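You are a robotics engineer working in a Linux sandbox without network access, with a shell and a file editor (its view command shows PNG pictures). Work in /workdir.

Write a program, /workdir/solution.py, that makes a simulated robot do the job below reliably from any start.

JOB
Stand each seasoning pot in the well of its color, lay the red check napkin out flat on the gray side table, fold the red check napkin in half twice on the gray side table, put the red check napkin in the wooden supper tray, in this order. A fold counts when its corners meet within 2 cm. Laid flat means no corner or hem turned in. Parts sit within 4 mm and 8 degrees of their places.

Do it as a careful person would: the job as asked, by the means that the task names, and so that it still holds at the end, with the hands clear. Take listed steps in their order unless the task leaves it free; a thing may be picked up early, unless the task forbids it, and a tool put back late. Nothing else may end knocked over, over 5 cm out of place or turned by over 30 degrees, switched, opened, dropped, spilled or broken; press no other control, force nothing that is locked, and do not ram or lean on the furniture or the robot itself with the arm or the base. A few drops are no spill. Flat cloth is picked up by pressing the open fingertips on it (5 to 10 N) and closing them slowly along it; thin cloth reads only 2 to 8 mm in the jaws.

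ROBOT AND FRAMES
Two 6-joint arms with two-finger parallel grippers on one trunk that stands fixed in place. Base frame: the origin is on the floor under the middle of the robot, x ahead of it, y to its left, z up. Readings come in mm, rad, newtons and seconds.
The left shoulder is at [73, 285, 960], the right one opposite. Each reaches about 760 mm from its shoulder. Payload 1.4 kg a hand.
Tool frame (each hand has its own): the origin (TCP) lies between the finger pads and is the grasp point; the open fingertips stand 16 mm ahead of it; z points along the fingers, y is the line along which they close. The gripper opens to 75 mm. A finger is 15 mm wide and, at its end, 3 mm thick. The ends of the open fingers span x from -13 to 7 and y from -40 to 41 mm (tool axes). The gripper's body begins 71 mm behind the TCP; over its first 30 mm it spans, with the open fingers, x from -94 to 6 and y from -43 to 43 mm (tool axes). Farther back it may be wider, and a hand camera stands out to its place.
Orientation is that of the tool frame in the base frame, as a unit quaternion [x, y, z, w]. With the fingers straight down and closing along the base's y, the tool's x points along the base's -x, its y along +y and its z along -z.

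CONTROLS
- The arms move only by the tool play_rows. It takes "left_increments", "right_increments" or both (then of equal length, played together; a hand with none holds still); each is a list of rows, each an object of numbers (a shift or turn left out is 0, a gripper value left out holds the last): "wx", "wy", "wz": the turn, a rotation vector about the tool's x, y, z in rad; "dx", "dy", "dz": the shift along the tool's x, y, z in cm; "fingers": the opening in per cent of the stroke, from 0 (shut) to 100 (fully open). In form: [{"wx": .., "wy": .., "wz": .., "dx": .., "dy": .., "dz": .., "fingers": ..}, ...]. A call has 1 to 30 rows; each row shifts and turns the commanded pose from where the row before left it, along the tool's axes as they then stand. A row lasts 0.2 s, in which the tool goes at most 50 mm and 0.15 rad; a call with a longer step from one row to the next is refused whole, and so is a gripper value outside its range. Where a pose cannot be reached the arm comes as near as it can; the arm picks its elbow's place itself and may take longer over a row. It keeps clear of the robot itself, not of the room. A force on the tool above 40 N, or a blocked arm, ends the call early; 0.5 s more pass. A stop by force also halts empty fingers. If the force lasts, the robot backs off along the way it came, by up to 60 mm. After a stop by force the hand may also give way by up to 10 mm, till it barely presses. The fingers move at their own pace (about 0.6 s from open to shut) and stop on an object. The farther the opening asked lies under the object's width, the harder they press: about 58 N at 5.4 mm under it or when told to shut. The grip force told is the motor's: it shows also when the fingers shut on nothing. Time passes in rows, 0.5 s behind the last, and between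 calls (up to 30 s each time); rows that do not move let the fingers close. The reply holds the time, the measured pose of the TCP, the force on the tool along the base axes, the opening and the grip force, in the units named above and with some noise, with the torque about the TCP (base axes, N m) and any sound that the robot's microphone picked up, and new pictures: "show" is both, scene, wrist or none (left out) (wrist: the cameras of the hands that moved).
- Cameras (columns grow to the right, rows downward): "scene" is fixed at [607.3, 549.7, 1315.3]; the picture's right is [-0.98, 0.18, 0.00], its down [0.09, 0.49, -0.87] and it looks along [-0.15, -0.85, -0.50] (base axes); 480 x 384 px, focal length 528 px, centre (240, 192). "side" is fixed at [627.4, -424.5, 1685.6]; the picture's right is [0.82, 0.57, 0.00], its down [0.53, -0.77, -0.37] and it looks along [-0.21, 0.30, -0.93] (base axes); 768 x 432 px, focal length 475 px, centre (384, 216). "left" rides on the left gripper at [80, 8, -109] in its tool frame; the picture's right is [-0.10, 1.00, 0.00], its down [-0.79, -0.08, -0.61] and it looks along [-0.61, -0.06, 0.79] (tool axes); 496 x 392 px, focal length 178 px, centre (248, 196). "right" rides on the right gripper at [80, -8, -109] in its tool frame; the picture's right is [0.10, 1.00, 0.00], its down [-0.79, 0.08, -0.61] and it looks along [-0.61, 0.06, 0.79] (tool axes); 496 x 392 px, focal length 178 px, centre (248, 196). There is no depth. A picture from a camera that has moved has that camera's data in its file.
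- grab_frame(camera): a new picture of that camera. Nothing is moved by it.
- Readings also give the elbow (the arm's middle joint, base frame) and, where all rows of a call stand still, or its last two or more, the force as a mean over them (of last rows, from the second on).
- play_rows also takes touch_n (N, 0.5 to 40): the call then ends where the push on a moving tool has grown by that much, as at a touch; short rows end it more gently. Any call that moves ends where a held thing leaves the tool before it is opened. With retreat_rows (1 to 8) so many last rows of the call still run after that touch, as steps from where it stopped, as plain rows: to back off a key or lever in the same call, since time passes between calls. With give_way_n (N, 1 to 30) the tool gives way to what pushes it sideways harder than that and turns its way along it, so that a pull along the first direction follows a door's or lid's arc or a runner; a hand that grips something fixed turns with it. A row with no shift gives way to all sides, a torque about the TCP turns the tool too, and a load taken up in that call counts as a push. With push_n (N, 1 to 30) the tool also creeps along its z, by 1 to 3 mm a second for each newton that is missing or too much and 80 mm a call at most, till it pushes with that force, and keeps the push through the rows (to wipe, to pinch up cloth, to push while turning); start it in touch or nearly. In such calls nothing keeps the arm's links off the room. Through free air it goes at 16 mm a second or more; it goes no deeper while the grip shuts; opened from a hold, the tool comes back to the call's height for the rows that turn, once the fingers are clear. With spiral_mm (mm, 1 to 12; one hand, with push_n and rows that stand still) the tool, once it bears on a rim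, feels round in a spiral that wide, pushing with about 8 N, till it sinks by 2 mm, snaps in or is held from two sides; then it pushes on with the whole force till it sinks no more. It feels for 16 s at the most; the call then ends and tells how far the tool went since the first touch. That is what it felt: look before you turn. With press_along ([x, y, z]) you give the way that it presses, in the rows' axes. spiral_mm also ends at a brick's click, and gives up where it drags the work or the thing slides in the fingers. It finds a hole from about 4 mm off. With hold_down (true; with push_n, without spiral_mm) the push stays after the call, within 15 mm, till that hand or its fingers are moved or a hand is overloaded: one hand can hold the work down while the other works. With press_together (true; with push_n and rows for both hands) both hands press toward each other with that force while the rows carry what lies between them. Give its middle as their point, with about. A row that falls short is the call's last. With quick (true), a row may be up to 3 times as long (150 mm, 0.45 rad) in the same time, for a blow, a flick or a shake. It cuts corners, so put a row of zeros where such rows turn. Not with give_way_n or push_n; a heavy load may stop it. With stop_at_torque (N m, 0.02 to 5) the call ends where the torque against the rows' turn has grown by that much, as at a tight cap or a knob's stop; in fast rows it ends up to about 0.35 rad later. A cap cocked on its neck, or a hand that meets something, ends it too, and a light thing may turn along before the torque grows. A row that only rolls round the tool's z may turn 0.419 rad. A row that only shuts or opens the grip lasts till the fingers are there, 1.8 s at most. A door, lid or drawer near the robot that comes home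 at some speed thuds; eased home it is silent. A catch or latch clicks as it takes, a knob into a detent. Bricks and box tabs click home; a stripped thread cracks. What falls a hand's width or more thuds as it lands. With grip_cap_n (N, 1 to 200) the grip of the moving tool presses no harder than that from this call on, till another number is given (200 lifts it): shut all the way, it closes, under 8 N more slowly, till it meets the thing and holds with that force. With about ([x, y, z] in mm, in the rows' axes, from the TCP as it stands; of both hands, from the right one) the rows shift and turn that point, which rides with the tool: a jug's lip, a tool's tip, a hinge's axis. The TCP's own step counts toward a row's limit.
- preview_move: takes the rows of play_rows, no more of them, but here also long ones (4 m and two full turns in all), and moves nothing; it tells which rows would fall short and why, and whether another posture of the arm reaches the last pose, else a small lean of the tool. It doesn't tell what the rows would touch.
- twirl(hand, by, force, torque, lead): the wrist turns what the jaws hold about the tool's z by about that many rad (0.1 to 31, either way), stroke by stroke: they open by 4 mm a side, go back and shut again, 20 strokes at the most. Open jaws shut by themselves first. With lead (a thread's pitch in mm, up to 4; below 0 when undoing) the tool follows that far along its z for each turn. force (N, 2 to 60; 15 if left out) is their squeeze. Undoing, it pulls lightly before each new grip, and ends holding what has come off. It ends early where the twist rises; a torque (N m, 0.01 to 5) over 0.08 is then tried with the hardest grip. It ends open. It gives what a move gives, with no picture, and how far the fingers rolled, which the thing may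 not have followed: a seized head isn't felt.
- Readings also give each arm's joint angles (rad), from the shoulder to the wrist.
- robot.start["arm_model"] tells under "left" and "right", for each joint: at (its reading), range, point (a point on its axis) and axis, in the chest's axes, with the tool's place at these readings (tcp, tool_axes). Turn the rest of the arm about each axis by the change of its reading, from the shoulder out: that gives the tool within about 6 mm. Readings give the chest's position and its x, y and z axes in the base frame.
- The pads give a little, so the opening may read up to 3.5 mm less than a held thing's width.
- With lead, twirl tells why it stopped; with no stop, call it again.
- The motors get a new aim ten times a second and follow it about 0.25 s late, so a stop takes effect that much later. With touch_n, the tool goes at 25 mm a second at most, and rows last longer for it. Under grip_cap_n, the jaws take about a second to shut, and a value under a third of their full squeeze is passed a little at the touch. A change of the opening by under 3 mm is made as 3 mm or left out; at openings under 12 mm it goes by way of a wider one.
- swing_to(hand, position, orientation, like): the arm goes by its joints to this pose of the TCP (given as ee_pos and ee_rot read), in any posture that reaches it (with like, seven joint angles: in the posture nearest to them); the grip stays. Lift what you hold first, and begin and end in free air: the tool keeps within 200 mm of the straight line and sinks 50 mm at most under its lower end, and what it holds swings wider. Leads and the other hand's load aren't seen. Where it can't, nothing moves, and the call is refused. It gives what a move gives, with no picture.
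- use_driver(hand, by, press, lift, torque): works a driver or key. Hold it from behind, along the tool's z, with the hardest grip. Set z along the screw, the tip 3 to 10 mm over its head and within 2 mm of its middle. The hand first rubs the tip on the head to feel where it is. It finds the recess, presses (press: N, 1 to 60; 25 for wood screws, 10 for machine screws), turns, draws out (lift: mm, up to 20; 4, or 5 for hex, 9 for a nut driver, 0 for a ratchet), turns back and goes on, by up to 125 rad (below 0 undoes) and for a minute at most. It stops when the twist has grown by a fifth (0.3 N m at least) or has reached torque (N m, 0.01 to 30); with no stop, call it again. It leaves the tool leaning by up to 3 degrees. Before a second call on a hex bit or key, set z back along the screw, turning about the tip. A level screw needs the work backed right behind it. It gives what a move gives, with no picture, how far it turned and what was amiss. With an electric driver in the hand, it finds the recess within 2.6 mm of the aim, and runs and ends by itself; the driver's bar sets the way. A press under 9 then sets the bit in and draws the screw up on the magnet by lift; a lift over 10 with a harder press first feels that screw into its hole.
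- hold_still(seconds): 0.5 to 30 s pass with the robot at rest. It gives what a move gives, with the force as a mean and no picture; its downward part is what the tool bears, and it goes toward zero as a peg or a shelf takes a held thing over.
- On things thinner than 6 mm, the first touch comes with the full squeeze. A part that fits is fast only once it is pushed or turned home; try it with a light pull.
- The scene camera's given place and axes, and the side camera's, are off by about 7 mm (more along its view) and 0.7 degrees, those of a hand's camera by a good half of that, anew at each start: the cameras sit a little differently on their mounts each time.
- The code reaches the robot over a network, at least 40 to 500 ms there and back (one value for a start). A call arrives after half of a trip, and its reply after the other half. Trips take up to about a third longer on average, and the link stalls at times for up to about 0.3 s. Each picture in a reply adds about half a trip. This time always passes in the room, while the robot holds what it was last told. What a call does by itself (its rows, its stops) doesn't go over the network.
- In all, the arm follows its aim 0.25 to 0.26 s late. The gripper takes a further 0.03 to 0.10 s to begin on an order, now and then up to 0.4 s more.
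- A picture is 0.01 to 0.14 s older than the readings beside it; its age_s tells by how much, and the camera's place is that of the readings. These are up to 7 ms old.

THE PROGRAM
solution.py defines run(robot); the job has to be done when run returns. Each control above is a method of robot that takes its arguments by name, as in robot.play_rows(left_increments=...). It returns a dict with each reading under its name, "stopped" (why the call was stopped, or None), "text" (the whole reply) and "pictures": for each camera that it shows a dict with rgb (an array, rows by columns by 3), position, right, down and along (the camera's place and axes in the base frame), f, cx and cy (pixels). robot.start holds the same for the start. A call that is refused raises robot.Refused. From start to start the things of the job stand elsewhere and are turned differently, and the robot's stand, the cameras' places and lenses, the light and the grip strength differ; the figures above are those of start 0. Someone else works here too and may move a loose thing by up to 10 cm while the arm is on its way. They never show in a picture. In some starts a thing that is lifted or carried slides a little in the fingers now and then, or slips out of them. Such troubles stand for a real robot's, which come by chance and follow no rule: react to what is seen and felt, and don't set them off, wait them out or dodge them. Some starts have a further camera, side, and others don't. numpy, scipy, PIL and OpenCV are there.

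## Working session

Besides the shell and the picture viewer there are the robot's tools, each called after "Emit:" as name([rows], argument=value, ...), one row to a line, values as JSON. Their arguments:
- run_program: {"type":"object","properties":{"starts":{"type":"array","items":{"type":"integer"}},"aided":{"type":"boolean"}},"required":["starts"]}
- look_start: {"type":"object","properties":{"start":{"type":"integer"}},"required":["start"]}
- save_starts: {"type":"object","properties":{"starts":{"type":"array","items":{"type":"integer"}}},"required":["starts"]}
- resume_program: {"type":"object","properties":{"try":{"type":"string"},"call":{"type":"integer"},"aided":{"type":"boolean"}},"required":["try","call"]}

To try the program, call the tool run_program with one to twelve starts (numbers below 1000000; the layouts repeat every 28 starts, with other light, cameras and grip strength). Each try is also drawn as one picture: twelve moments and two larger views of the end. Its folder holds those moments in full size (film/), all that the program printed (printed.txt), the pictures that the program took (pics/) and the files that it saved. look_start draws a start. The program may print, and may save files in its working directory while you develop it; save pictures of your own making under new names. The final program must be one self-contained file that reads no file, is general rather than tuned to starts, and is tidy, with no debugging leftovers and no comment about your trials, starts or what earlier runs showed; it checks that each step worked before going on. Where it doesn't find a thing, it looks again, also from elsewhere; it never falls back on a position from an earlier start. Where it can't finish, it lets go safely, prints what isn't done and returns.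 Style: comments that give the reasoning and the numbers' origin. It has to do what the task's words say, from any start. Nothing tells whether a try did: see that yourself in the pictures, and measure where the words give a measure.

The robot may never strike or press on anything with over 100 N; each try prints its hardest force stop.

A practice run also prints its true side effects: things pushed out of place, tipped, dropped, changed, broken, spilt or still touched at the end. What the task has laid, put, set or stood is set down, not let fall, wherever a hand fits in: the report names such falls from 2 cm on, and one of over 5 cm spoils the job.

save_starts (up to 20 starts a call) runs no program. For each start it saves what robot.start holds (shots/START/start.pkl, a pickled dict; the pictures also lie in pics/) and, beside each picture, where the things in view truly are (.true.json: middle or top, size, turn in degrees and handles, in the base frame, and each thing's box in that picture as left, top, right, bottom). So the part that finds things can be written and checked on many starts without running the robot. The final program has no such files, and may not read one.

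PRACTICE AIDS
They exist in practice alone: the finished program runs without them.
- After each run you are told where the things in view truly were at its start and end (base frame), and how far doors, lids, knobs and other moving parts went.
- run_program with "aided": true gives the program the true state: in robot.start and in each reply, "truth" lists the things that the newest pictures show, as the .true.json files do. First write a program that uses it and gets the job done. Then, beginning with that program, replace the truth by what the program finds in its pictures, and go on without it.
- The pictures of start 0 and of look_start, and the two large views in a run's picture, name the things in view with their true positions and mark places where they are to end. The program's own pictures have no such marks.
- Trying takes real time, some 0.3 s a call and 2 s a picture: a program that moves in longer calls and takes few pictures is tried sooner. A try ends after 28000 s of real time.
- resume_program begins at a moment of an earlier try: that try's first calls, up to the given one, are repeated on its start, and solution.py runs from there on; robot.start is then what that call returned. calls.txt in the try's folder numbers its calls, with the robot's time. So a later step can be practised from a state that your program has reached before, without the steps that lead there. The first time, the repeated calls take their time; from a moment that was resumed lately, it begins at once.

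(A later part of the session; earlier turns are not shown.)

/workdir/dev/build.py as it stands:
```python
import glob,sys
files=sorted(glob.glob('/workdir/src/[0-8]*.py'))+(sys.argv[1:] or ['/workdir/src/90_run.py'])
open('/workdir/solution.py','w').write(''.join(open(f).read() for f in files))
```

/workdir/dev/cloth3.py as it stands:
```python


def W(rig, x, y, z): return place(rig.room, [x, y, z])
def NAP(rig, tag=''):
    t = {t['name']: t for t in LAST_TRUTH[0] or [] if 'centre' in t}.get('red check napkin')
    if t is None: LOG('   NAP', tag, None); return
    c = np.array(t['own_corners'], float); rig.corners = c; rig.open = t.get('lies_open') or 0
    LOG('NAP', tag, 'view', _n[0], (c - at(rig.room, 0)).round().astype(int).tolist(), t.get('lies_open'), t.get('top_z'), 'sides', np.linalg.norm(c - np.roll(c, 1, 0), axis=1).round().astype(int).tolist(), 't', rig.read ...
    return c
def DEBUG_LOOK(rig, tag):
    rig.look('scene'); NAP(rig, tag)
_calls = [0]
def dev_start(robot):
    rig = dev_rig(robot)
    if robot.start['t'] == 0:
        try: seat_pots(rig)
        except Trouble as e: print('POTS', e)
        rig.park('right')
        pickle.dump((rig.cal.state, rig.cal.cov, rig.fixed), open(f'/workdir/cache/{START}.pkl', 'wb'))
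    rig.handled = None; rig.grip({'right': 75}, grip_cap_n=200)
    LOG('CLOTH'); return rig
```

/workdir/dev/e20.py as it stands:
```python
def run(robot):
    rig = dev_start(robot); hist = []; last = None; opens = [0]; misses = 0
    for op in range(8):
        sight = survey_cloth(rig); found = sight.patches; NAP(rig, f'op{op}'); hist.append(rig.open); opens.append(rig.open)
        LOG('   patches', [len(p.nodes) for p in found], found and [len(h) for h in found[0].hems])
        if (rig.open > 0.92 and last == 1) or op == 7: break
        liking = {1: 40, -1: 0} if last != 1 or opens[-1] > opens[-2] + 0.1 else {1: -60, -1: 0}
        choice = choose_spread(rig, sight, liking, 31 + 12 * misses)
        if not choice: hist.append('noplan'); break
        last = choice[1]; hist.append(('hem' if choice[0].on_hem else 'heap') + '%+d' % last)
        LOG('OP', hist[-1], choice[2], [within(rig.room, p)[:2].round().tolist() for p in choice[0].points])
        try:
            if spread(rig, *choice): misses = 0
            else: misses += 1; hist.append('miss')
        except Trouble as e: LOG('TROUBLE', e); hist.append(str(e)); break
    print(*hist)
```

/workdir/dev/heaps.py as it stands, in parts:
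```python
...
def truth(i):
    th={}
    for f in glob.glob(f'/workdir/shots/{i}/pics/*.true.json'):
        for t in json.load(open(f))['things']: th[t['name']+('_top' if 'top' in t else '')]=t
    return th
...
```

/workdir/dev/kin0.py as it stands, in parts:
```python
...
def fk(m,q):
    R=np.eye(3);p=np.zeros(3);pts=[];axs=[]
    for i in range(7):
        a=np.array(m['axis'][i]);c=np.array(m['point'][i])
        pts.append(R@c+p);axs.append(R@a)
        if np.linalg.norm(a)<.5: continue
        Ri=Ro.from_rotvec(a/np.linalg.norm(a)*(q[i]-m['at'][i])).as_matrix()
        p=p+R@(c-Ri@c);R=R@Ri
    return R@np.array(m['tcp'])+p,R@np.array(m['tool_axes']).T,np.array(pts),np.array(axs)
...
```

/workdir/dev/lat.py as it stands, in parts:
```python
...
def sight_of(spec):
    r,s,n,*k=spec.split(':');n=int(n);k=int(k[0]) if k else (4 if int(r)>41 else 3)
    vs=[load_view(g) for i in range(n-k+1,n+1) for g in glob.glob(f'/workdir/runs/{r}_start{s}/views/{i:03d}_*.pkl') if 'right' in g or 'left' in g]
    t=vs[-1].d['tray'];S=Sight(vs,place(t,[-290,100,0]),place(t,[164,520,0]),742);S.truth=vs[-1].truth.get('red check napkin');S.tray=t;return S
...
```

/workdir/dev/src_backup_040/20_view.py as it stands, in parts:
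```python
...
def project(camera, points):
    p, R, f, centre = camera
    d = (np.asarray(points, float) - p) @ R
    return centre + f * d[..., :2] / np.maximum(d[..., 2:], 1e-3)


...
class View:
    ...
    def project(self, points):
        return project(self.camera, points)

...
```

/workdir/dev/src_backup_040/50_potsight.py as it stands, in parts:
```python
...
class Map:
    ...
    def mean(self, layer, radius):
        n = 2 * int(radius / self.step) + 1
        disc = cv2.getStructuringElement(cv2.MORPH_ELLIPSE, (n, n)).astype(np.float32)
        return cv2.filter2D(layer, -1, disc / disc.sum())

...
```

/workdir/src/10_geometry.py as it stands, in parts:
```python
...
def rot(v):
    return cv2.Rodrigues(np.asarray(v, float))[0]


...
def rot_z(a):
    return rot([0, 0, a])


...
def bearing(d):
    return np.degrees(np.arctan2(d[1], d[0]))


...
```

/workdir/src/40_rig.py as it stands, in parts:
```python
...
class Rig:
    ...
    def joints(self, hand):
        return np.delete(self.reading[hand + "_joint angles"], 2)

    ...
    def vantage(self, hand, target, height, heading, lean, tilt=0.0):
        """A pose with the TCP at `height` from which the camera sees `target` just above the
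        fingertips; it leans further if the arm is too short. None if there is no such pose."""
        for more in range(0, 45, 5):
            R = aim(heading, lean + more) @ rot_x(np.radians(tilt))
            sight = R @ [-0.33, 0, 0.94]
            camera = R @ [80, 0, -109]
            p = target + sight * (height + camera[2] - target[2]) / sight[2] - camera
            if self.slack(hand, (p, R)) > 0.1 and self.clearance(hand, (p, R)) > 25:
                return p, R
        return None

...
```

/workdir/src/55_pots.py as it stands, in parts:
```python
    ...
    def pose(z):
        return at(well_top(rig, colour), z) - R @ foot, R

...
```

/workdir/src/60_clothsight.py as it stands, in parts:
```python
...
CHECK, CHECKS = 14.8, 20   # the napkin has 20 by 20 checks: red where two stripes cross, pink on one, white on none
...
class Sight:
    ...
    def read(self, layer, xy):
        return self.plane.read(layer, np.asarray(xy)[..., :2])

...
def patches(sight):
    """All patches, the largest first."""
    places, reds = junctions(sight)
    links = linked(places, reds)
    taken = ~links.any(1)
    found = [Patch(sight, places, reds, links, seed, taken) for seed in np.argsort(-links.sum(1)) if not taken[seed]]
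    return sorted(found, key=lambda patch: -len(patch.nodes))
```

View /workdir/v.png

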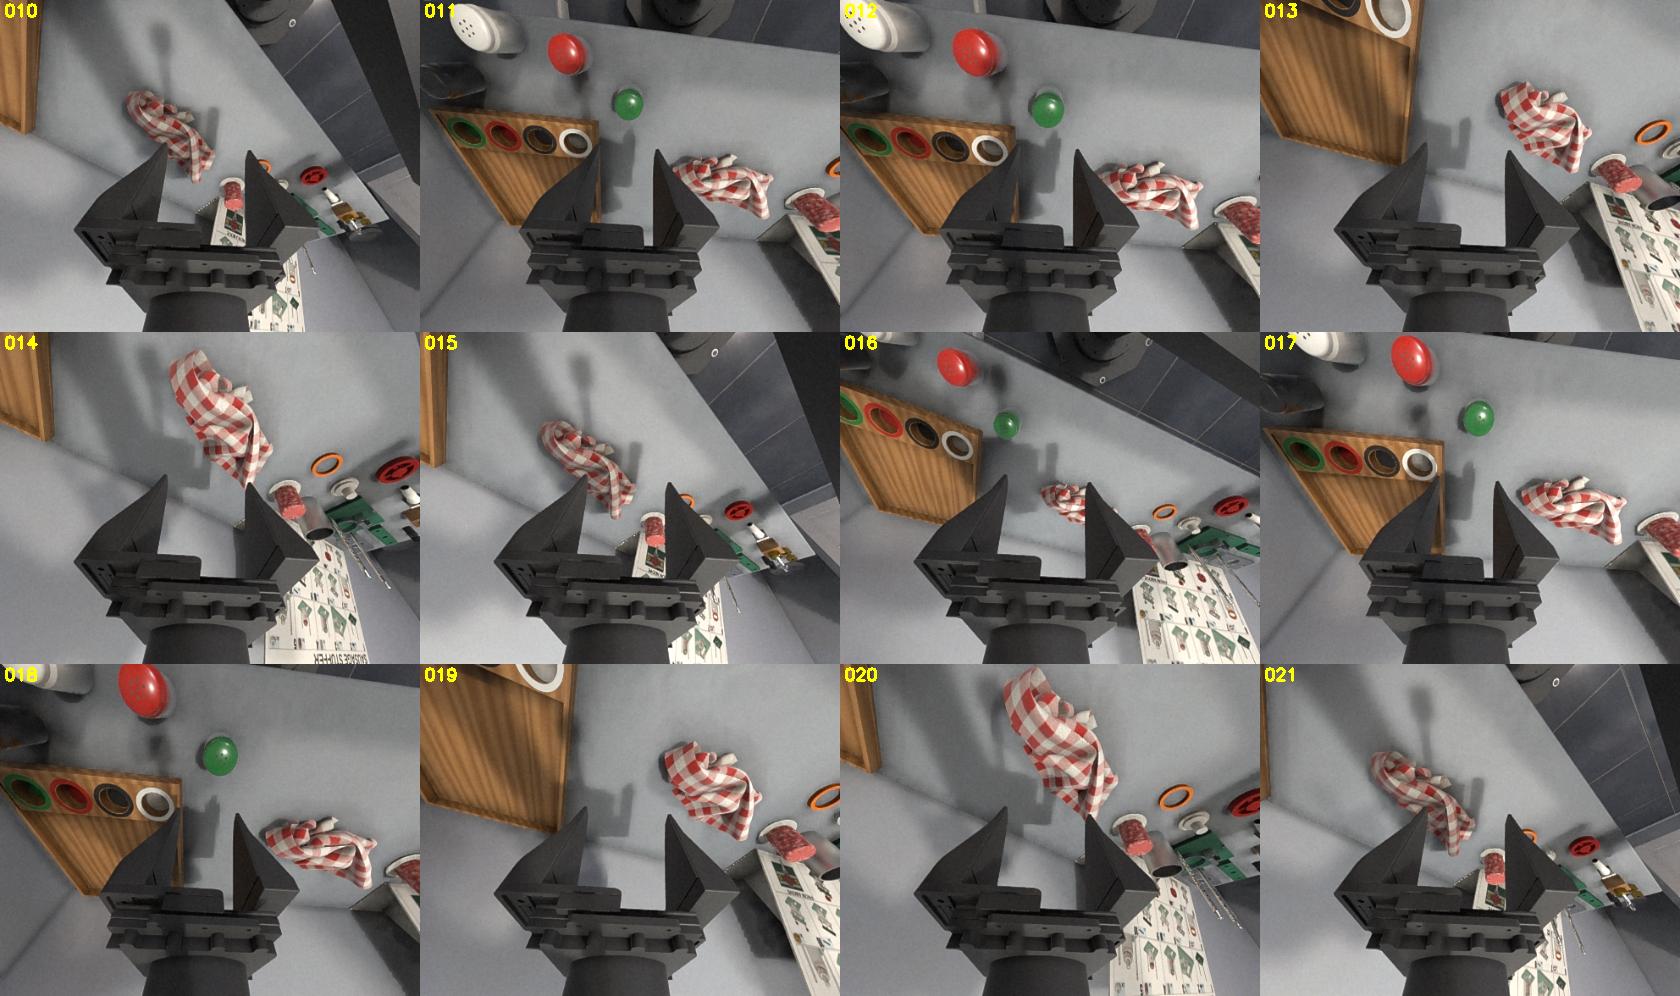

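```bash
cd /workdir; python3 - <<'E'
s=open('src/40_rig.py').read()
s=s.replace('''        fingertips; it leans further if the arm is too short. None if there is no such pose."""
        for more in range(0, 45, 5):''','''        fingertips. It leans further if the arm is too short, and stands further ahead if the trunk
        is in the way. None if there is no such pose."""
        for more, ahead in [(5 * k, 0) for k in range(9)] + [(0, 20 * k) for k in range(1, 8)]:''')
s=s.replace("/ sight[2] - camera\n","/ sight[2] - camera + [ahead, 0, 0]\n")
open('src/40_rig.py','w').write(s)
s=open('dev/e20.py').read()
s=s.replace("liking = {1: 40, -1: 0} if last != 1 or opens[-1] > opens[-2] + 0.1 else {1: -60, -1: 0}","liking = {1: 60, -1: -80}")
s=s.replace("range(8)","range(7)").replace("op == 7","op == 6").replace("0.92","0.94")
open('dev/e20.py','w').write(s)
E
python3 dev/build.py dev/devtools.py dev/cloth3.py dev/e20.py
```

```text
(no output)
```

Emit:
run_program(starts=[25,26,6,24,14,22,1,12], aided=true)

```text
start 25: the program ran to its end; ended at 307 s after 217 calls; force stops 0; side effects: none; picture: runs/042_start25/film.png
truly, at the start (base frame, mm): white seasoning pot middle [426.0, -249.0, 768.0], turned 69.0 degrees; black seasoning pot middle [496.0, -282.0, 768.0], turned 70.0 degrees; red seasoning pot middle [380.0, -528.0, 768.0], turned 55.0 degrees; green seasoning pot middle [381.0, -435.0, 768.0], turned 83.0 degrees; red check napkin middle [549.0, -175.0, 759.0], its own corners [[499.0, -199.0, 746.0], [566.0, -252.0, 741.0], [621.0, -195.0, 741.0], [548.0, -50.0, 741.0]], 23% lying open; gray side table top [535.0, -35.0, 740.0], turned -90.0 degrees; wooden supper tray top [607.0, -480.0, 745.0], turned -90.0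 degrees; piston ring middle [470.0, 70.0, 744.0], turned -90.0 degrees; hand wheel middle [397.0, 185.0, 747.0], turned -90.0 degrees; piston middle [475.0, 155.0, 757.0], turned -90.0 degrees; roll of ground lamb middle [560.0, 67.0, 777.0], turned -90.0 degrees; small ceramic coaster middle [560.0, 67.0, 743.0], turned 0.0 degrees; stuffer barrel middle [560.0, 149.0, 782.0], turned -90.0 degrees; stuffing nozzle middle [400.0, 282.0, 750.0], turned 0.0 degrees; wooden supper tray middle [580.0, -480.0, 752.0], turned -90.0 degrees; stuffer base middle [523.0, 285.0, 820.0], turned -90.0 degrees
truly, at the end (base frame, mm): white seasoning pot middle [470.0, -398.0, 774.0], turned 114.0 degrees; black seasoning pot middle [470.0, -452.0, 774.0], turned 115.0 degrees; red seasoning pot middle [469.0, -508.0, 774.0], turned 55.0 degrees; green seasoning pot middle [470.0, -560.0, 774.0], turned 97.0 degrees; red check napkin middle [506.0, -177.0, 741.0], its own corners [[366.0, -23.0, 741.0], [356.0, -313.0, 741.0], [647.0, -320.0, 741.0], [661.0, -40.0, 744.0]], 97% lying open; gray side table top [535.0, -35.0, 740.0], turned -90.0 degrees; wooden supper tray top [607.0, -480.0, 745.0], turned -90.0 degrees; spindle middle [405.0, 390.0, 784.0], turned 0.0 degrees; stuffing nozzle middle [400.0, 282.0, 750.0], turned 0.0 degrees; spindle holder middle [405.0, 390.0, 755.0], turned -90.0 degrees; brass nut middle [383.0, 457.0, 747.0], turned 0.0 degrees; hand wheel middle [397.0, 185.0, 747.0], turned -90.0 degrees; stuffer base middle [523.0, 285.0, 820.0], turned -90.0 degrees; piston middle [475.0, 155.0, 757.0], turned -90.0 degrees; crossbar middle [493.0, 460.0, 746.0], turned -90.0 degrees; piston ring middle [470.0, 70.0, 744.0], turned -90.0 degrees
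0.23 heap-1 0.4 hem+1 0.97

start 26: the program ran to its end; ended at 172 s after 149 calls; force stops 0; side effects: none; picture: runs/042_start26/film.png
truly, at the start (base frame, mm): white seasoning pot middle [411.0, -325.0, 768.0], turned -154.0 degrees; black seasoning pot middle [349.0, -401.0, 768.0], turned 99.0 degrees; red seasoning pot middle [347.0, -525.0, 768.0], turned -21.0 degrees; green seasoning pot middle [333.0, -311.0, 768.0], turned 12.0 degrees; red check napkin middle [545.0, -208.0, 762.0], its own corners [[503.0, -203.0, 741.0], [511.0, -285.0, 741.0], [595.0, -263.0, 742.0], [589.0, -87.0, 741.0]], 23% lying open; gray side table top [485.0, -35.0, 740.0], turned -90.0 degrees; wooden supper tray top [557.0, -480.0, 745.0], turned -90.0 degrees; piston ring middle [420.0, 70.0, 744.0], turned -90.0 degrees; roll of ground lamb middle [510.0, 67.0, 777.0], turned -90.0 degrees; hand wheel middle [347.0, 185.0, 747.0], turned -90.0 degrees; piston middle [425.0, 155.0, 757.0], turned -90.0 degrees; small ceramic coaster middle [510.0, 67.0, 743.0], turned 0.0 degrees; wooden supper tray middle [530.0, -480.0, 752.0], turned -90.0 degrees; stuffer barrel middle [510.0, 149.0, 782.0], turned -90.0 degrees; stuffing nozzle middle [350.0, 282.0, 750.0], turned 0.0 degrees; stuffer base middle [473.0, 285.0, 820.0], turned -90.0 degrees
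truly, at the end (base frame, mm): white seasoning pot middle [418.0, -399.0, 774.0], turned -151.0 degrees; black seasoning pot middle [419.0, -453.0, 774.0], turned 10.0 degrees; red seasoning pot middle [418.0, -506.0, 774.0], turned -21.0 degrees; green seasoning pot middle [419.0, -560.0, 774.0], turned 26.0 degrees; red check napkin middle [545.0, -208.0, 762.0], its own corners [[503.0, -203.0, 741.0], [511.0, -285.0, 741.0], [595.0, -263.0, 742.0], [589.0, -87.0, 741.0]], 23% lying open; gray side table top [485.0, -35.0, 740.0], turned -90.0 degrees; wooden supper tray top [557.0, -480.0, 745.0], turned -90.0 degrees; spindle middle [355.0, 390.0, 784.0], turned 0.0 degrees; stuffing nozzle middle [350.0, 282.0, 750.0], turned 0.0 degrees; spindle holder middle [355.0, 390.0, 755.0], turned -90.0 degrees; brass nut middle [333.0, 457.0, 747.0], turned 0.0 degrees; hand wheel middle [347.0, 185.0, 747.0], turned -90.0 degrees; post sleeve middle [390.0, 470.0, 752.0], turned -90.0 degrees; brass nut middle [333.0, 515.0, 747.0], turned 0.0 degrees; stuffer base middle [473.0, 285.0, 820.0], turned -90.0 degrees; piston middle [425.0, 155.0, 757.0], turned -90.0 degrees
0.23 noplan

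start 6: the program ran to its end; ended at 744 s after 490 calls; force stops 0; side effects: none; picture: runs/042_start6/film.png
truly, at the start (base frame, mm): white seasoning pot middle [245.0, -316.0, 768.0], turned -4.0 degrees; black seasoning pot middle [294.0, -382.0, 768.0], turned 66.0 degrees; red seasoning pot middle [256.0, -237.0, 768.0], turned -7.0 degrees; green seasoning pot middle [297.0, -172.0, 768.0], turned -3.0 degrees; red check napkin middle [423.0, 13.0, 761.0], its own corners [[377.0, 27.0, 741.0], [411.0, -65.0, 741.0], [456.0, -42.0, 742.0], [459.0, 134.0, 741.0]], 21% lying open; gray side table top [435.0, 115.0, 740.0], turned -90.0 degrees; wooden supper tray top [507.0, -330.0, 745.0], turned -90.0 degrees; wooden supper tray middle [480.0, -330.0, 752.0], turned -90.0 degrees; piston ring middle [370.0, 220.0, 744.0], turned -90.0 degrees; roll of ground lamb middle [460.0, 217.0, 777.0], turned -90.0 degrees; small ceramic coaster middle [460.0, 217.0, 743.0], turned 0.0 degrees; piston middle [375.0, 305.0, 757.0], turned -90.0 degrees; stuffer barrel middle [460.0, 299.0, 782.0], turned -90.0 degrees; hand wheel middle [297.0, 335.0, 747.0], turned -90.0 degrees
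truly, at the end (base frame, mm): white seasoning pot middle [371.0, -249.0, 774.0], turned -63.0 degrees; black seasoning pot middle [252.0, -370.0, 757.0], turned 76.0 degrees; red seasoning pot middle [370.0, -357.0, 774.0], turned -67.0 degrees; green seasoning pot middle [368.0, -410.0, 774.0], turned 14.0 degrees; red check napkin middle [407.0, -58.0, 746.0], its own corners [[473.0, -78.0, 746.0], [494.0, 11.0, 741.0], [240.0, 12.0, 747.0], [294.0, -148.0, 758.0]], 64% lying open; gray side table top [435.0, 115.0, 740.0], turned -90.0 degrees; wooden supper tray top [507.0, -330.0, 745.0], turned -90.0 degrees; hand wheel middle [297.0, 335.0, 747.0], turned -90.0 degrees; piston middle [375.0, 305.0, 757.0], turned -90.0 degrees; piston ring middle [370.0, 220.0, 744.0], turned -90.0 degrees; stuffer barrel middle [460.0, 299.0, 782.0], turned -90.0 degrees; stuffer base middle [423.0, 435.0, 820.0], turned -90.0 degrees; roll of ground lamb middle [460.0, 217.0, 777.0], turned -90.0 degrees; wooden supper tray middle [480.0, -330.0, 752.0], turned -90.0 degrees; small ceramic coaster middle [460.0, 217.0, 743.0], turned 0.0 degrees; leaflet middle [579.0, 435.0, 887.0], turned -90.0 degrees
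POTS not seated: the black pot
0.21 heap-1 0.29 hem+1 miss 0.29 hem+1 miss 0.3 hem+1 0.7 hem+1 0.54 hem+1 0.64

start 24: the program ran to its end; ended at 426 s after 242 calls; force stops 0; side effects: none; picture: runs/042_start24/film.png
truly, at the start (base frame, mm): white seasoning pot middle [388.0, -359.0, 768.0], turned -174.0 degrees; black seasoning pot middle [417.0, -159.0, 768.0], turned 23.0 degrees; red seasoning pot middle [397.0, -442.0, 768.0], turned -106.0 degrees; green seasoning pot middle [351.0, -240.0, 768.0], turned 18.0 degrees; red check napkin middle [528.0, 26.0, 759.0], its own corners [[471.0, 19.0, 745.0], [530.0, -49.0, 741.0], [580.0, -23.0, 745.0], [505.0, 168.0, 742.0]], 23% lying open; gray side table top [535.0, 115.0, 740.0], turned -90.0 degrees; wooden supper tray top [607.0, -330.0, 745.0], turned -90.0 degrees; piston ring middle [470.0, 220.0, 744.0], turned -90.0 degrees; wooden supper tray middle [580.0, -330.0, 752.0], turned -90.0 degrees; hand wheel middle [397.0, 335.0, 747.0], turned -90.0 degrees; roll of ground lamb middle [560.0, 217.0, 777.0], turned -90.0 degrees; piston middle [475.0, 305.0, 757.0], turned -90.0 degrees; small ceramic coaster middle [560.0, 217.0, 743.0], turned 0.0 degrees; stuffer barrel middle [560.0, 299.0, 782.0], turned -90.0 degrees
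truly, at the end (base frame, mm): white seasoning pot middle [470.0, -249.0, 774.0], turned 171.0 degrees; black seasoning pot middle [469.0, -303.0, 774.0], turned 23.0 degrees; red seasoning pot middle [469.0, -357.0, 774.0], turned -32.0 degrees; green seasoning pot middle [470.0, -410.0, 774.0], turned 18.0 degrees; red check napkin middle [511.0, -22.0, 741.0], its own corners [[374.0, -180.0, 741.0], [660.0, -159.0, 741.0], [638.0, 127.0, 741.0], [359.0, 114.0, 741.0]], 96% lying open; gray side table top [535.0, 115.0, 740.0], turned -90.0 degrees; wooden supper tray top [607.0, -330.0, 745.0], turned -90.0 degrees; hand wheel middle [397.0, 335.0, 747.0], turned -90.0 degrees; stuffing nozzle middle [400.0, 432.0, 750.0], turned 0.0 degrees; piston middle [475.0, 305.0, 757.0], turned -90.0 degrees; spindle middle [405.0, 540.0, 784.0], turned 0.0 degrees; piston ring middle [470.0, 220.0, 744.0], turned -90.0 degrees; spindle holder middle [405.0, 540.0, 755.0], turned -90.0 degrees; stuffer barrel middle [560.0, 299.0, 782.0], turned -90.0 degrees; stuffer base middle [523.0, 435.0, 820.0], turned -90.0 degrees; brass nut middle [383.0, 607.0, 747.0], turned 0.0 degrees
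0.23 heap-1 0.28 hem+1 0.77 hem+1 0.96

start 14: the program ran to its end; ended at 313 s after 200 calls; force stops 0; side effects: none; picture: runs/042_start14/film.png
truly, at the start (base frame, mm): white seasoning pot middle [334.0, -475.0, 768.0], turned -69.0 degrees; black seasoning pot middle [338.0, -347.0, 768.0], turned -173.0 degrees; red seasoning pot middle [334.0, -549.0, 768.0], turned 158.0 degrees; green seasoning pot middle [379.0, -143.0, 768.0], turned 14.0 degrees; red check napkin middle [581.0, -80.0, 759.0], its own corners [[501.0, -68.0, 741.0], [528.0, -169.0, 741.0], [662.0, -115.0, 741.0], [571.0, 34.0, 765.0]], 28% lying open; gray side table top [485.0, 15.0, 740.0], turned -90.0 degrees; wooden supper tray top [557.0, -430.0, 745.0], turned -90.0 degrees; piston ring middle [420.0, 120.0, 744.0], turned -90.0 degrees; roll of ground lamb middle [510.0, 117.0, 777.0], turned -90.0 degrees; hand wheel middle [347.0, 235.0, 747.0], turned -90.0 degrees; piston middle [425.0, 205.0, 757.0], turned -90.0 degrees; wooden supper tray middle [530.0, -430.0, 752.0], turned -90.0 degrees; small ceramic coaster middle [510.0, 117.0, 743.0], turned 0.0 degrees; stuffer barrel middle [510.0, 199.0, 782.0], turned -90.0 degrees; stuffing nozzle middle [350.0, 332.0, 750.0], turned 0.0 degrees; stuffer base middle [473.0, 335.0, 820.0], turned -90.0 degrees
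truly, at the end (base frame, mm): white seasoning pot middle [419.0, -350.0, 774.0], turned -9.0 degrees; black seasoning pot middle [420.0, -403.0, 774.0], turned -173.0 degrees; red seasoning pot middle [418.0, -458.0, 774.0], turned -127.0 degrees; green seasoning pot middle [420.0, -511.0, 774.0], turned 14.0 degrees; red check napkin middle [445.0, -112.0, 741.0], its own corners [[298.0, -257.0, 741.0], [580.0, -233.0, 741.0], [593.0, 31.0, 747.0], [303.0, 34.0, 744.0]], 97% lying open; gray side table top [485.0, 15.0, 740.0], turned -90.0 degrees; wooden supper tray top [557.0, -430.0, 745.0], turned -90.0 degrees; stuffing nozzle middle [350.0, 332.0, 750.0], turned 0.0 degrees; spindle middle [355.0, 440.0, 784.0], turned 0.0 degrees; hand wheel middle [347.0, 235.0, 747.0], turned -90.0 degrees; spindle holder middle [355.0, 440.0, 755.0], turned -90.0 degrees; piston middle [425.0, 205.0, 757.0], turned -90.0 degrees; stuffer base middle [473.0, 335.0, 820.0], turned -90.0 degrees; piston ring middle [420.0, 120.0, 744.0], turned -90.0 degrees; stuffer barrel middle [510.0, 199.0, 782.0], turned -90.0 degrees; crossbar middle [443.0, 510.0, 746.0], turned -90.0 degrees
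0.28 heap-1 0.42 hem+1 0.97

start 22: the program ran to its end; ended at 524 s after 336 calls; force stops 0; side effects: none; picture: runs/042_start22/film.png
truly, at the start (base frame, mm): white seasoning pot middle [310.0, -396.0, 768.0], turned -88.0 degrees; black seasoning pot middle [435.0, -218.0, 768.0], turned 5.0 degrees; red seasoning pot middle [319.0, -493.0, 768.0], turned -64.0 degrees; green seasoning pot middle [348.0, -304.0, 768.0], turned -79.0 degrees; red check napkin middle [509.0, -88.0, 759.0], its own corners [[459.0, -92.0, 741.0], [493.0, -165.0, 741.0], [566.0, -139.0, 741.0], [538.0, 53.0, 741.0]], 24% lying open; gray side table top [485.0, 65.0, 740.0], turned -90.0 degrees; wooden supper tray top [557.0, -380.0, 745.0], turned -90.0 degrees; wooden supper tray middle [530.0, -380.0, 752.0], turned -90.0 degrees; piston ring middle [420.0, 170.0, 744.0], turned -90.0 degrees; roll of ground lamb middle [510.0, 167.0, 777.0], turned -90.0 degrees; hand wheel middle [347.0, 285.0, 747.0], turned -90.0 degrees; piston middle [425.0, 255.0, 757.0], turned -90.0 degrees; small ceramic coaster middle [510.0, 167.0, 743.0], turned 0.0 degrees; stuffer barrel middle [510.0, 249.0, 782.0], turned -90.0 degrees; stuffing nozzle middle [350.0, 382.0, 750.0], turned 0.0 degrees
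truly, at the end (base frame, mm): white seasoning pot middle [420.0, -299.0, 774.0], turned -43.0 degrees; black seasoning pot middle [419.0, -352.0, 774.0], turned 5.0 degrees; red seasoning pot middle [419.0, -408.0, 774.0], turned -36.0 degrees; green seasoning pot middle [419.0, -461.0, 774.0], turned -79.0 degrees; red check napkin middle [445.0, -70.0, 742.0], its own corners [[301.0, -215.0, 741.0], [591.0, -216.0, 741.0], [586.0, 38.0, 741.0], [300.0, 79.0, 742.0]], 96% lying open; gray side table top [485.0, 65.0, 740.0], turned -90.0 degrees; wooden supper tray top [557.0, -380.0, 745.0], turned -90.0 degrees; hand wheel middle [347.0, 285.0, 747.0], turned -90.0 degrees; stuffing nozzle middle [350.0, 382.0, 750.0], turned 0.0 degrees; spindle holder middle [355.0, 490.0, 755.0], turned -90.0 degrees; piston middle [425.0, 255.0, 757.0], turned -90.0 degrees; piston ring middle [420.0, 170.0, 744.0], turned -90.0 degrees; stuffer base middle [473.0, 385.0, 820.0], turned -90.0 degrees; stuffer barrel middle [510.0, 249.0, 782.0], turned -90.0 degrees; wooden supper tray middle [530.0, -380.0, 752.0], turned -90.0 degrees; roll of ground lamb middle [510.0, 167.0, 777.0], turned -90.0 degrees
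0.24 heap-1 0.4 hem+1 0.54 hem+1 0.92 hem+1 0.93 hem+1 0.96

start 1: the program ran to its end; ended at 474 s after 289 calls; force stops 0; side effects: none; picture: runs/042_start1/film.png
truly, at the start (base frame, mm): white seasoning pot middle [321.0, -299.0, 768.0], turned 87.0 degrees; black seasoning pot middle [359.0, -157.0, 768.0], turned 9.0 degrees; red seasoning pot middle [346.0, -380.0, 768.0], turned -90.0 degrees; green seasoning pot middle [331.0, -216.0, 768.0], turned -114.0 degrees; red check napkin middle [485.0, -67.0, 758.0], its own corners [[423.0, -73.0, 745.0], [472.0, -153.0, 741.0], [546.0, -97.0, 741.0], [483.0, 70.0, 741.0]], 24% lying open; gray side table top [485.0, 115.0, 740.0], turned -90.0 degrees; wooden supper tray top [557.0, -330.0, 745.0], turned -90.0 degrees; wooden supper tray middle [530.0, -330.0, 752.0], turned -90.0 degrees; piston ring middle [420.0, 220.0, 744.0], turned -90.0 degrees; roll of ground lamb middle [510.0, 217.0, 777.0], turned -90.0 degrees; small ceramic coaster middle [510.0, 217.0, 743.0], turned 0.0 degrees; piston middle [425.0, 305.0, 757.0], turned -90.0 degrees; hand wheel middle [347.0, 335.0, 747.0], turned -90.0 degrees; stuffer barrel middle [510.0, 299.0, 782.0], turned -90.0 degrees
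truly, at the end (base frame, mm): white seasoning pot middle [419.0, -249.0, 774.0], turned 87.0 degrees; black seasoning pot middle [420.0, -302.0, 774.0], turned 99.0 degrees; red seasoning pot middle [419.0, -357.0, 774.0], turned -90.0 degrees; green seasoning pot middle [420.0, -411.0, 774.0], turned -24.0 degrees; red check napkin middle [461.0, -13.0, 741.0], its own corners [[323.0, -167.0, 742.0], [597.0, -126.0, 741.0], [598.0, 144.0, 741.0], [306.0, 120.0, 741.0]], 98% lying open; gray side table top [485.0, 115.0, 740.0], turned -90.0 degrees; wooden supper tray top [557.0, -330.0, 745.0], turned -90.0 degrees; hand wheel middle [347.0, 335.0, 747.0], turned -90.0 degrees; piston middle [425.0, 305.0, 757.0], turned -90.0 degrees; piston ring middle [420.0, 220.0, 744.0], turned -90.0 degrees; stuffer barrel middle [510.0, 299.0, 782.0], turned -90.0 degrees; stuffer base middle [473.0, 435.0, 820.0], turned -90.0 degrees; roll of ground lamb middle [510.0, 217.0, 777.0], turned -90.0 degrees; wooden supper tray middle [530.0, -330.0, 752.0], turned -90.0 degrees; small ceramic coaster middle [510.0, 217.0, 743.0], turned 0.0 degrees; leaflet middle [629.0, 435.0, 887.0], turned -90.0 degrees
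0.24 hem+1 0.43 hem+1 0.61 hem-1 0.78 hem+1 0.98

start 12: the program ran to its end; ended at 718 s after 418 calls; force stops 0; side effects: none; picture: runs/042_start12/film.png
truly, at the start (base frame, mm): white seasoning pot middle [349.0, -391.0, 768.0], turned -94.0 degrees; black seasoning pot middle [328.0, -209.0, 768.0], turned -130.0 degrees; red seasoning pot middle [304.0, -453.0, 768.0], turned -83.0 degrees; green seasoning pot middle [472.0, -209.0, 768.0], turned 67.0 degrees; red check napkin middle [472.0, -63.0, 762.0], its own corners [[417.0, -82.0, 745.0], [471.0, -143.0, 741.0], [514.0, -113.0, 741.0], [456.0, 76.0, 753.0]], 21% lying open; gray side table top [485.0, 65.0, 740.0], turned -90.0 degrees; wooden supper tray top [557.0, -380.0, 745.0], turned -90.0 degrees; piston ring middle [420.0, 170.0, 744.0], turned -90.0 degrees; roll of ground lamb middle [510.0, 167.0, 777.0], turned -90.0 degrees; wooden supper tray middle [530.0, -380.0, 752.0], turned -90.0 degrees; small ceramic coaster middle [510.0, 167.0, 743.0], turned 0.0 degrees; piston middle [425.0, 255.0, 757.0], turned -90.0 degrees; hand wheel middle [347.0, 285.0, 747.0], turned -90.0 degrees; stuffer barrel middle [510.0, 249.0, 782.0], turned -90.0 degrees; stuffing nozzle middle [350.0, 382.0, 750.0], turned 0.0 degrees
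truly, at the end (base frame, mm): white seasoning pot middle [420.0, -298.0, 774.0], turned -4.0 degrees; black seasoning pot middle [418.0, -353.0, 774.0], turned -131.0 degrees; red seasoning pot middle [419.0, -407.0, 774.0], turned 10.0 degrees; green seasoning pot middle [419.0, -460.0, 774.0], turned 65.0 degrees; red check napkin middle [451.0, -64.0, 742.0], its own corners [[584.0, 92.0, 741.0], [302.0, 65.0, 741.0], [316.0, -169.0, 747.0], [570.0, -142.0, 741.0]], 88% lying open; gray side table top [485.0, 65.0, 740.0], turned -90.0 degrees; wooden supper tray top [557.0, -380.0, 745.0], turned -90.0 degrees; hand wheel middle [347.0, 285.0, 747.0], turned -90.0 degrees; stuffing nozzle middle [350.0, 382.0, 750.0], turned 0.0 degrees; spindle middle [355.0, 490.0, 784.0], turned 0.0 degrees; spindle holder middle [355.0, 490.0, 755.0], turned -90.0 degrees; piston middle [425.0, 255.0, 757.0], turned -90.0 degrees; piston ring middle [420.0, 170.0, 744.0], turned -90.0 degrees; stuffer base middle [473.0, 385.0, 820.0], turned -90.0 degrees; brass nut middle [333.0, 557.0, 747.0], turned 0.0 degrees; stuffer barrel middle [510.0, 249.0, 782.0], turned -90.0 degrees
0.21 heap-1 0.37 hem+1 0.85 hem+1 0.88 hem+1 miss 0.88 hem+1 miss 0.88 hem+1 miss 0.88
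```

```bash
cd /workdir/dev; for s in 25 24 14 22 1 12 6; do echo -n "042:$s:$(grep -o "NAP op[0-9] view [0-9]*" ../runs/042_start$s/log.txt | tail -1 | awk '{print $4}') "; done > /tmp/a; echo -n "042:22:$(grep -o "NAP op3 view [0-9]*" ../runs/042_start22/log.txt | awk '{print $4}')" >> /tmp/a; python3 lat.py $(cat /tmp/a); sed -n '1,/CLOTH/p' ../runs/042_start6/log.txt | grep -E "survey|check|done|STOP|SOUND|plan" | cut -c1-170; grep -E "pressed|pinched|OP" ../runs/042_start12/log.txt | tail -16;  grep -E "pressed|pinched|OP" ../runs/042_start6/log.txt | sed -n 6,16p; tail -5 ../runs/042_start26/log.txt
```

```text
042:25:49 [358] [19, 17, 16, 18]
042:24:55 [360] [19, 20, 7, 18]
042:14:49 [345, 4, 4] [16, 13, 14, 19]
042:22:67 [354] [14, 19, 19, 11]
042:1:61 [359] [18, 19, 18, 14]
042:12:88 [265, 8] [13, 12, 15, 0]
042:6:124 [126, 82] [2, 6, 7, 5]
042:22:55 [340] [19, 12, 11, 19]
survey {'green': [300.0, -172.0], 'red': [260.0, -238.0], 'black': [299.0, -385.0], 'white': [249.0, -318.0]}
plan green [(0, 0), (0, 0)]
   STOP ['right'] stopped in row 6 (right hand): the held thing left the tool; the commanded pose is now the 60.9
done green True False 63.9
survey {'green': [303.0, -161.0], 'red': [260.0, -237.0], 'black': [298.0, -384.0], 'white': [249.0, -318.0]}
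plan green [(0, 0), (0, 0)]
done green True True 105.4
plan black [(45, 0), (0, 0)]
   STOP ['right'] stopped in row 5 (right hand): the held thing left the tool; the commanded pose is now the 117.1
done black True False 119.3
survey {'red': [260.0, -238.0], 'white': [249.0, -319.0]}
plan red [(45, 0), (-15, 0)]
done red True True 160.7
plan white [(60, 0), (0, 0)]
done white True False 218.9
survey {'white': [251.0, -314.0]}
plan white [(60, 0), (0, 0)]
done white True True 260.8
survey {}
survey {}
survey {}
survey {}
survey {}
   pinched [2.7 8.7 2.5] w 1.6 t 527.6
OP hem+1 313 [[56.0, 234.0], [55.0, 421.0]]
   pressed left [ 54.7 420.6] (0, 36) [ 0.  -0.6 -3.1]
   pinched [-3.1  0.5 -0.1] w 0.0 t 591.6
   pressed left [ 54.7 420.6] (0, 36) [ 0.   1.  -3.8]
   pinched [-2.8  2.5 -3.3] w 0.0 t 600.2
OP hem+1 313 [[58.0, 235.0], [52.0, 421.0]]
   pressed left [ 52.2 421.2] (2, 36) [-0.3  0.3 -3.2]
   pinched [-1.9  2.4 -2.3] w 0.0 t 641.8
   pressed left [ 52.2 421.2] (2, 36) [-0.5  1.3 -3.4]
   pinched [-2.6  2.2 -3.6] w 0.0 t 651.2
OP hem+1 313 [[66.0, 242.0], [58.0, 428.0]]
   pressed left [ 57.5 428.3] (2, 36) [-0.4 -0.1 -3.8]
   pinched [-2.8  0.6 -1. ] w 0.0 t 687.0
   pressed left [ 57.5 428.3] (2, 36) [-0.6  1.3 -3.9]
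   pinched [-3.8  2.  -2.3] w 0.0 t 696.8
   pressed right [-66.6 285.6] (-16, 12) [0.5 1.5 4.8]
   pinched [2.8 2.  8.4] w 3.0 t 377.7
OP hem+1 313 [[-102.0, 367.0], [-214.0, 445.0]]
   pressed left [-213.9  444.6] (55, 12) [-2.2 -0.1  0.1]
   pinched [-1.5  1.1  4.5] w 0.0 t 427.2
   pressed left [-213.9  444.6] (55, 12) [-0.2  0.  -4.1]
   pinched [-1.7  0.5  0.9] w 0.0 t 434.2
OP hem+1 313 [[-98.0, 362.0], [-211.0, 438.0]]
   pressed left [-211.2  438.1] (56, 12) [ 0.6  0.4 -1. ]
   pinched [ 0.8 -1.   3.5] w 0.0 t 466.9
   pressed left [-211.2  438.1] (56, 12) [ 1.   0.1 -3.8]
   option 35 False -1 335 [[32.0, 245.0], [31.0, 315.0]] None
   option 35 False -1 352 [[32.0, 245.0], [31.0, 315.0]] None
   option 18 False -1 313 [[48.0, 271.0], [20.0, 291.0]] None
   option 18 False -1 335 [[48.0, 271.0], [20.0, 291.0]] None
   option 18 False -1 352 [[48.0, 271.0], [20.0, 291.0]] None
```

View /workdir/v.png

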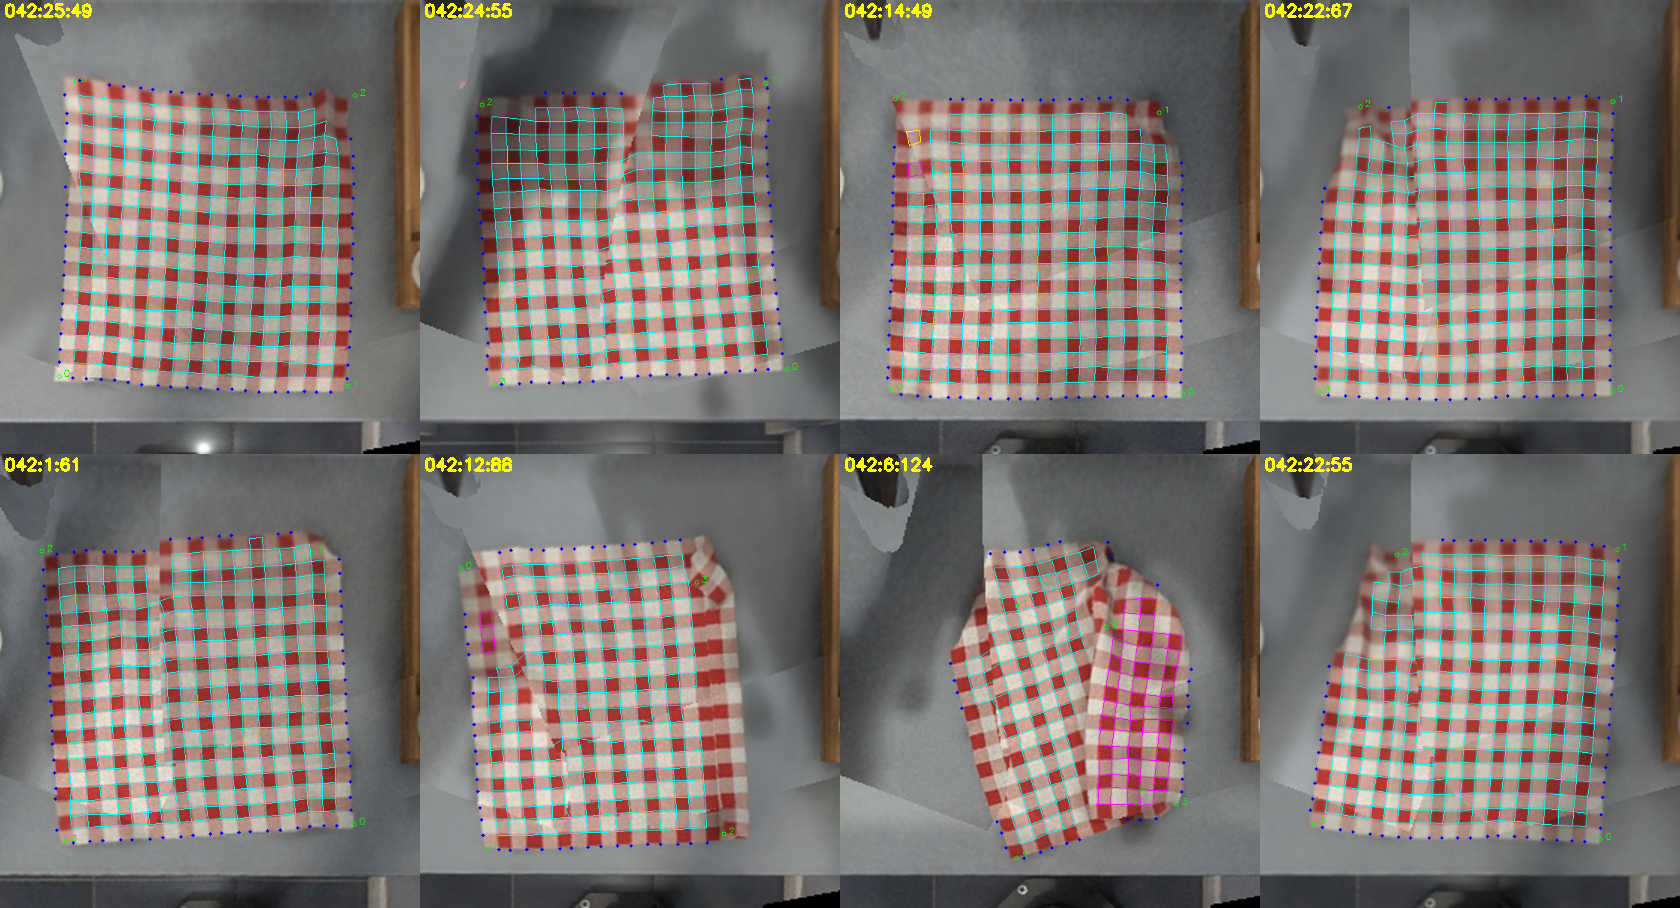

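```bash
cd /workdir/dev; cat > t28.py <<'E'
from lat import *
import re
from scipy.optimize import least_squares
for s in sys.argv[2].split(','):
    L=open(f'/workdir/runs/{sys.argv[1]}_start{s}/log.txt').read()
    n=re.findall(r'NAP op\d view (\d+)',L)[-1]
    S=sight_of(f'{sys.argv[1]}:{s}:{n}')
    for P in S.parts:
        v=P.plane.view
        if not P.patches or len(P.patches[0].nodes)<100: continue
        N=P.patches[0].nodes;idx=np.array(list(N))*CHECK;xy=np.array([a for a,b in N.values()]);uv=v.project(np.c_[xy,0*xy[:,0]+742])
        p,R,f,c=v.camera
        ang=np.radians(bearing(np.mean([b[0] for a,b in N.values()],0)));o=(xy-idx@rot_z(ang)[:2,:2].T).mean(0)
        def res(x):
            Q=np.c_[o+x[:2]+idx@rot_z(ang+x[2])[:2,:2].T,0*idx[:,0]+741.5]
            return (project((p+[0,0,x[5]],rot([x[3],x[4],0])@R,f,c),Q)-uv).ravel()
        r=least_squares(res,np.zeros(6),loss='cauchy',f_scale=.4);x=r.x
        # corner errors before/after
        C=np.array(S.truth['own_corners'],float);ci=np.argsort(C[:,0])[:2]
        e0=[];e1=[]
        for k in ci:
            j=np.linalg.norm(xy-C[k,:2],axis=1).argmin();pl,ax=list(N.values())[j];d=np.round((C[k,:2]-pl)@ax.T/CHECK)
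            e0.append(pl+CHECK*d@ax-C[k,:2]);e1.append(o+x[:2]+(idx[j]+CHECK*d)@rot_z(ang+x[2])[:2,:2].T-C[k,:2])
        print(s,v.name[0],len(N),'q',v.joints.round(1),'tilt x,y',np.degrees(x[3:5]).round(1),'dz',x[5].round(1),'rms',np.median(abs(r.fun)).round(2),'near corner err',np.mean(e0,0).round(0),'->',np.mean(e1,0).round(0))
E
python3 t28.py 042 25,24,14,22,1,12
```

```text
25 l 371 q [0.7 0.8 0.7 1.2 1.7 0.5] tilt x,y [-0.9 -0.8] dz 0.3 rms 0.41 near corner err [-0.  2.] -> [ 2. -7.]
25 r 302 q [0.3 0.5 1.3 1.4 1.6 0.2] tilt x,y [-2.5  0.3] dz 6.7 rms 0.26 near corner err [-3.  4.] -> [ -6. -13.]
25 r 330 q [0.2 0.6 1.1 1.3 1.6 0. ] tilt x,y [-2.5  0.8] dz 9.6 rms 0.44 near corner err [0. 3.] -> [ -6. -12.]
25 r 226 q [ 0.2  0.7  0.9  1.1  1.6 -0. ] tilt x,y [-3.2  1.4] dz 12.5 rms 0.53 near corner err [ 0. -2.] -> [ -1. -23.]
24 l 324 q [0.4 0.8 0.7 1.4 1.6 0.2] tilt x,y [-2.1 -2.3] dz -7.9 rms 0.46 near corner err [1. 5.] -> [12. -5.]
24 r 287 q [0.7 0.7 1.  1.4 1.6 0.5] tilt x,y [-3.5  0.1] dz 3.1 rms 0.36 near corner err [2. 6.] -> [  2. -15.]
24 r 354 q [0.6 0.7 1.  1.2 1.7 0.3] tilt x,y [-3.   1.4] dz 11.1 rms 0.52 near corner err [4. 5.] -> [ -3. -10.]
24 r 281 q [0.5 0.7 0.9 1.1 1.7 0.2] tilt x,y [-2.6  1.9] dz 11.1 rms 0.56 near corner err [-1.  3.] -> [-11.  -6.]
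14 l 343 q [0.7 0.7 0.9 1.3 1.7 0.4] tilt x,y [0.1 2. ] dz 12.3 rms 0.43 near corner err [-2.  5.] -> [-13.  -3.]
14 r 292 q [0.5 0.4 1.5 1.3 1.6 0.4] tilt x,y [1.8 1.2] dz 5.5 rms 0.42 near corner err [-1.  4.] -> [-9. 13.]
14 r 324 q [0.4 0.6 1.1 1.3 1.6 0.1] tilt x,y [ 1.5 -0.6] dz -4.6 rms 0.55 near corner err [1. 4.] -> [1. 9.]
14 r 213 q [0.4 0.7 0.9 1.2 1.6 0.1] tilt x,y [-0.1  0.6] dz 1.3 rms 0.61 near corner err [-2.  4.] -> [-5. -8.]
22 l 337 q [0.6 0.8 0.8 1.4 1.7 0.3] tilt x,y [-0.6  1.5] dz 8.4 rms 0.51 near corner err [-2. -0.] -> [-12. -11.]
22 r 290 q [0.6 0.5 1.2 1.4 1.6 0.5] tilt x,y [0.1 0.5] dz 2.1 rms 0.42 near corner err [-0.  3.] -> [-5.  2.]
22 r 336 q [0.5 0.6 1.2 1.3 1.6 0.3] tilt x,y [ 0.6 -0.3] dz -2.5 rms 0.5 near corner err [1. 5.] -> [0. 5.]
22 r 218 q [0.5 0.7 1.  1.2 1.7 0.2] tilt x,y [0.5 0.1] dz -1.2 rms 0.62 near corner err [1. 5.] -> [-0.  4.]
1 l 327 q [0.5 0.6 1.1 1.2 1.6 0.2] tilt x,y [-0.3 -0.6] dz 0.7 rms 0.44 near corner err [-3.  3.] -> [0. 2.]
1 r 290 q [0.7 0.6 1.1 1.4 1.6 0.6] tilt x,y [-2.1  0.2] dz -0.2 rms 0.3 near corner err [-1.  4.] -> [ -2. -10.]
1 r 345 q [0.6 0.6 1.  1.3 1.7 0.4] tilt x,y [-1.6  0.9] dz 2.8 rms 0.35 near corner err [ 1. -1.] -> [ -3. -12.]
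1 r 260 q [0.6 0.8 0.8 1.2 1.7 0.3] tilt x,y [-1.   0.6] dz -0.4 rms 0.43 near corner err [ 2. -2.] -> [-1. -8.]
12 l 270 q [0.6 0.6 1.1 1.2 1.6 0.4] tilt x,y [-0.3 -1.6] dz 0.3 rms 0.4 near corner err [-0. -6.] -> [ 6. -8.]
12 r 248 q [0.6 0.4 1.3 1.3 1.6 0.5] tilt x,y [-2.7 -0.1] dz 3.1 rms 0.37 near corner err [-1.  3.] -> [ -1. -12.]
12 r 264 q [0.4 0.7 1.  1.3 1.6 0.3] tilt x,y [-1.5  0.8] dz 5.9 rms 0.66 near corner err [1. 4.] -> [-4. -4.]
12 r 183 q [0.4 0.9 0.6 1.3 1.6 0.2] tilt x,y [-2.2  1.5] dz 6.1 rms 0.79 near corner err [-4.  3.] -> [-10. -13.]
```

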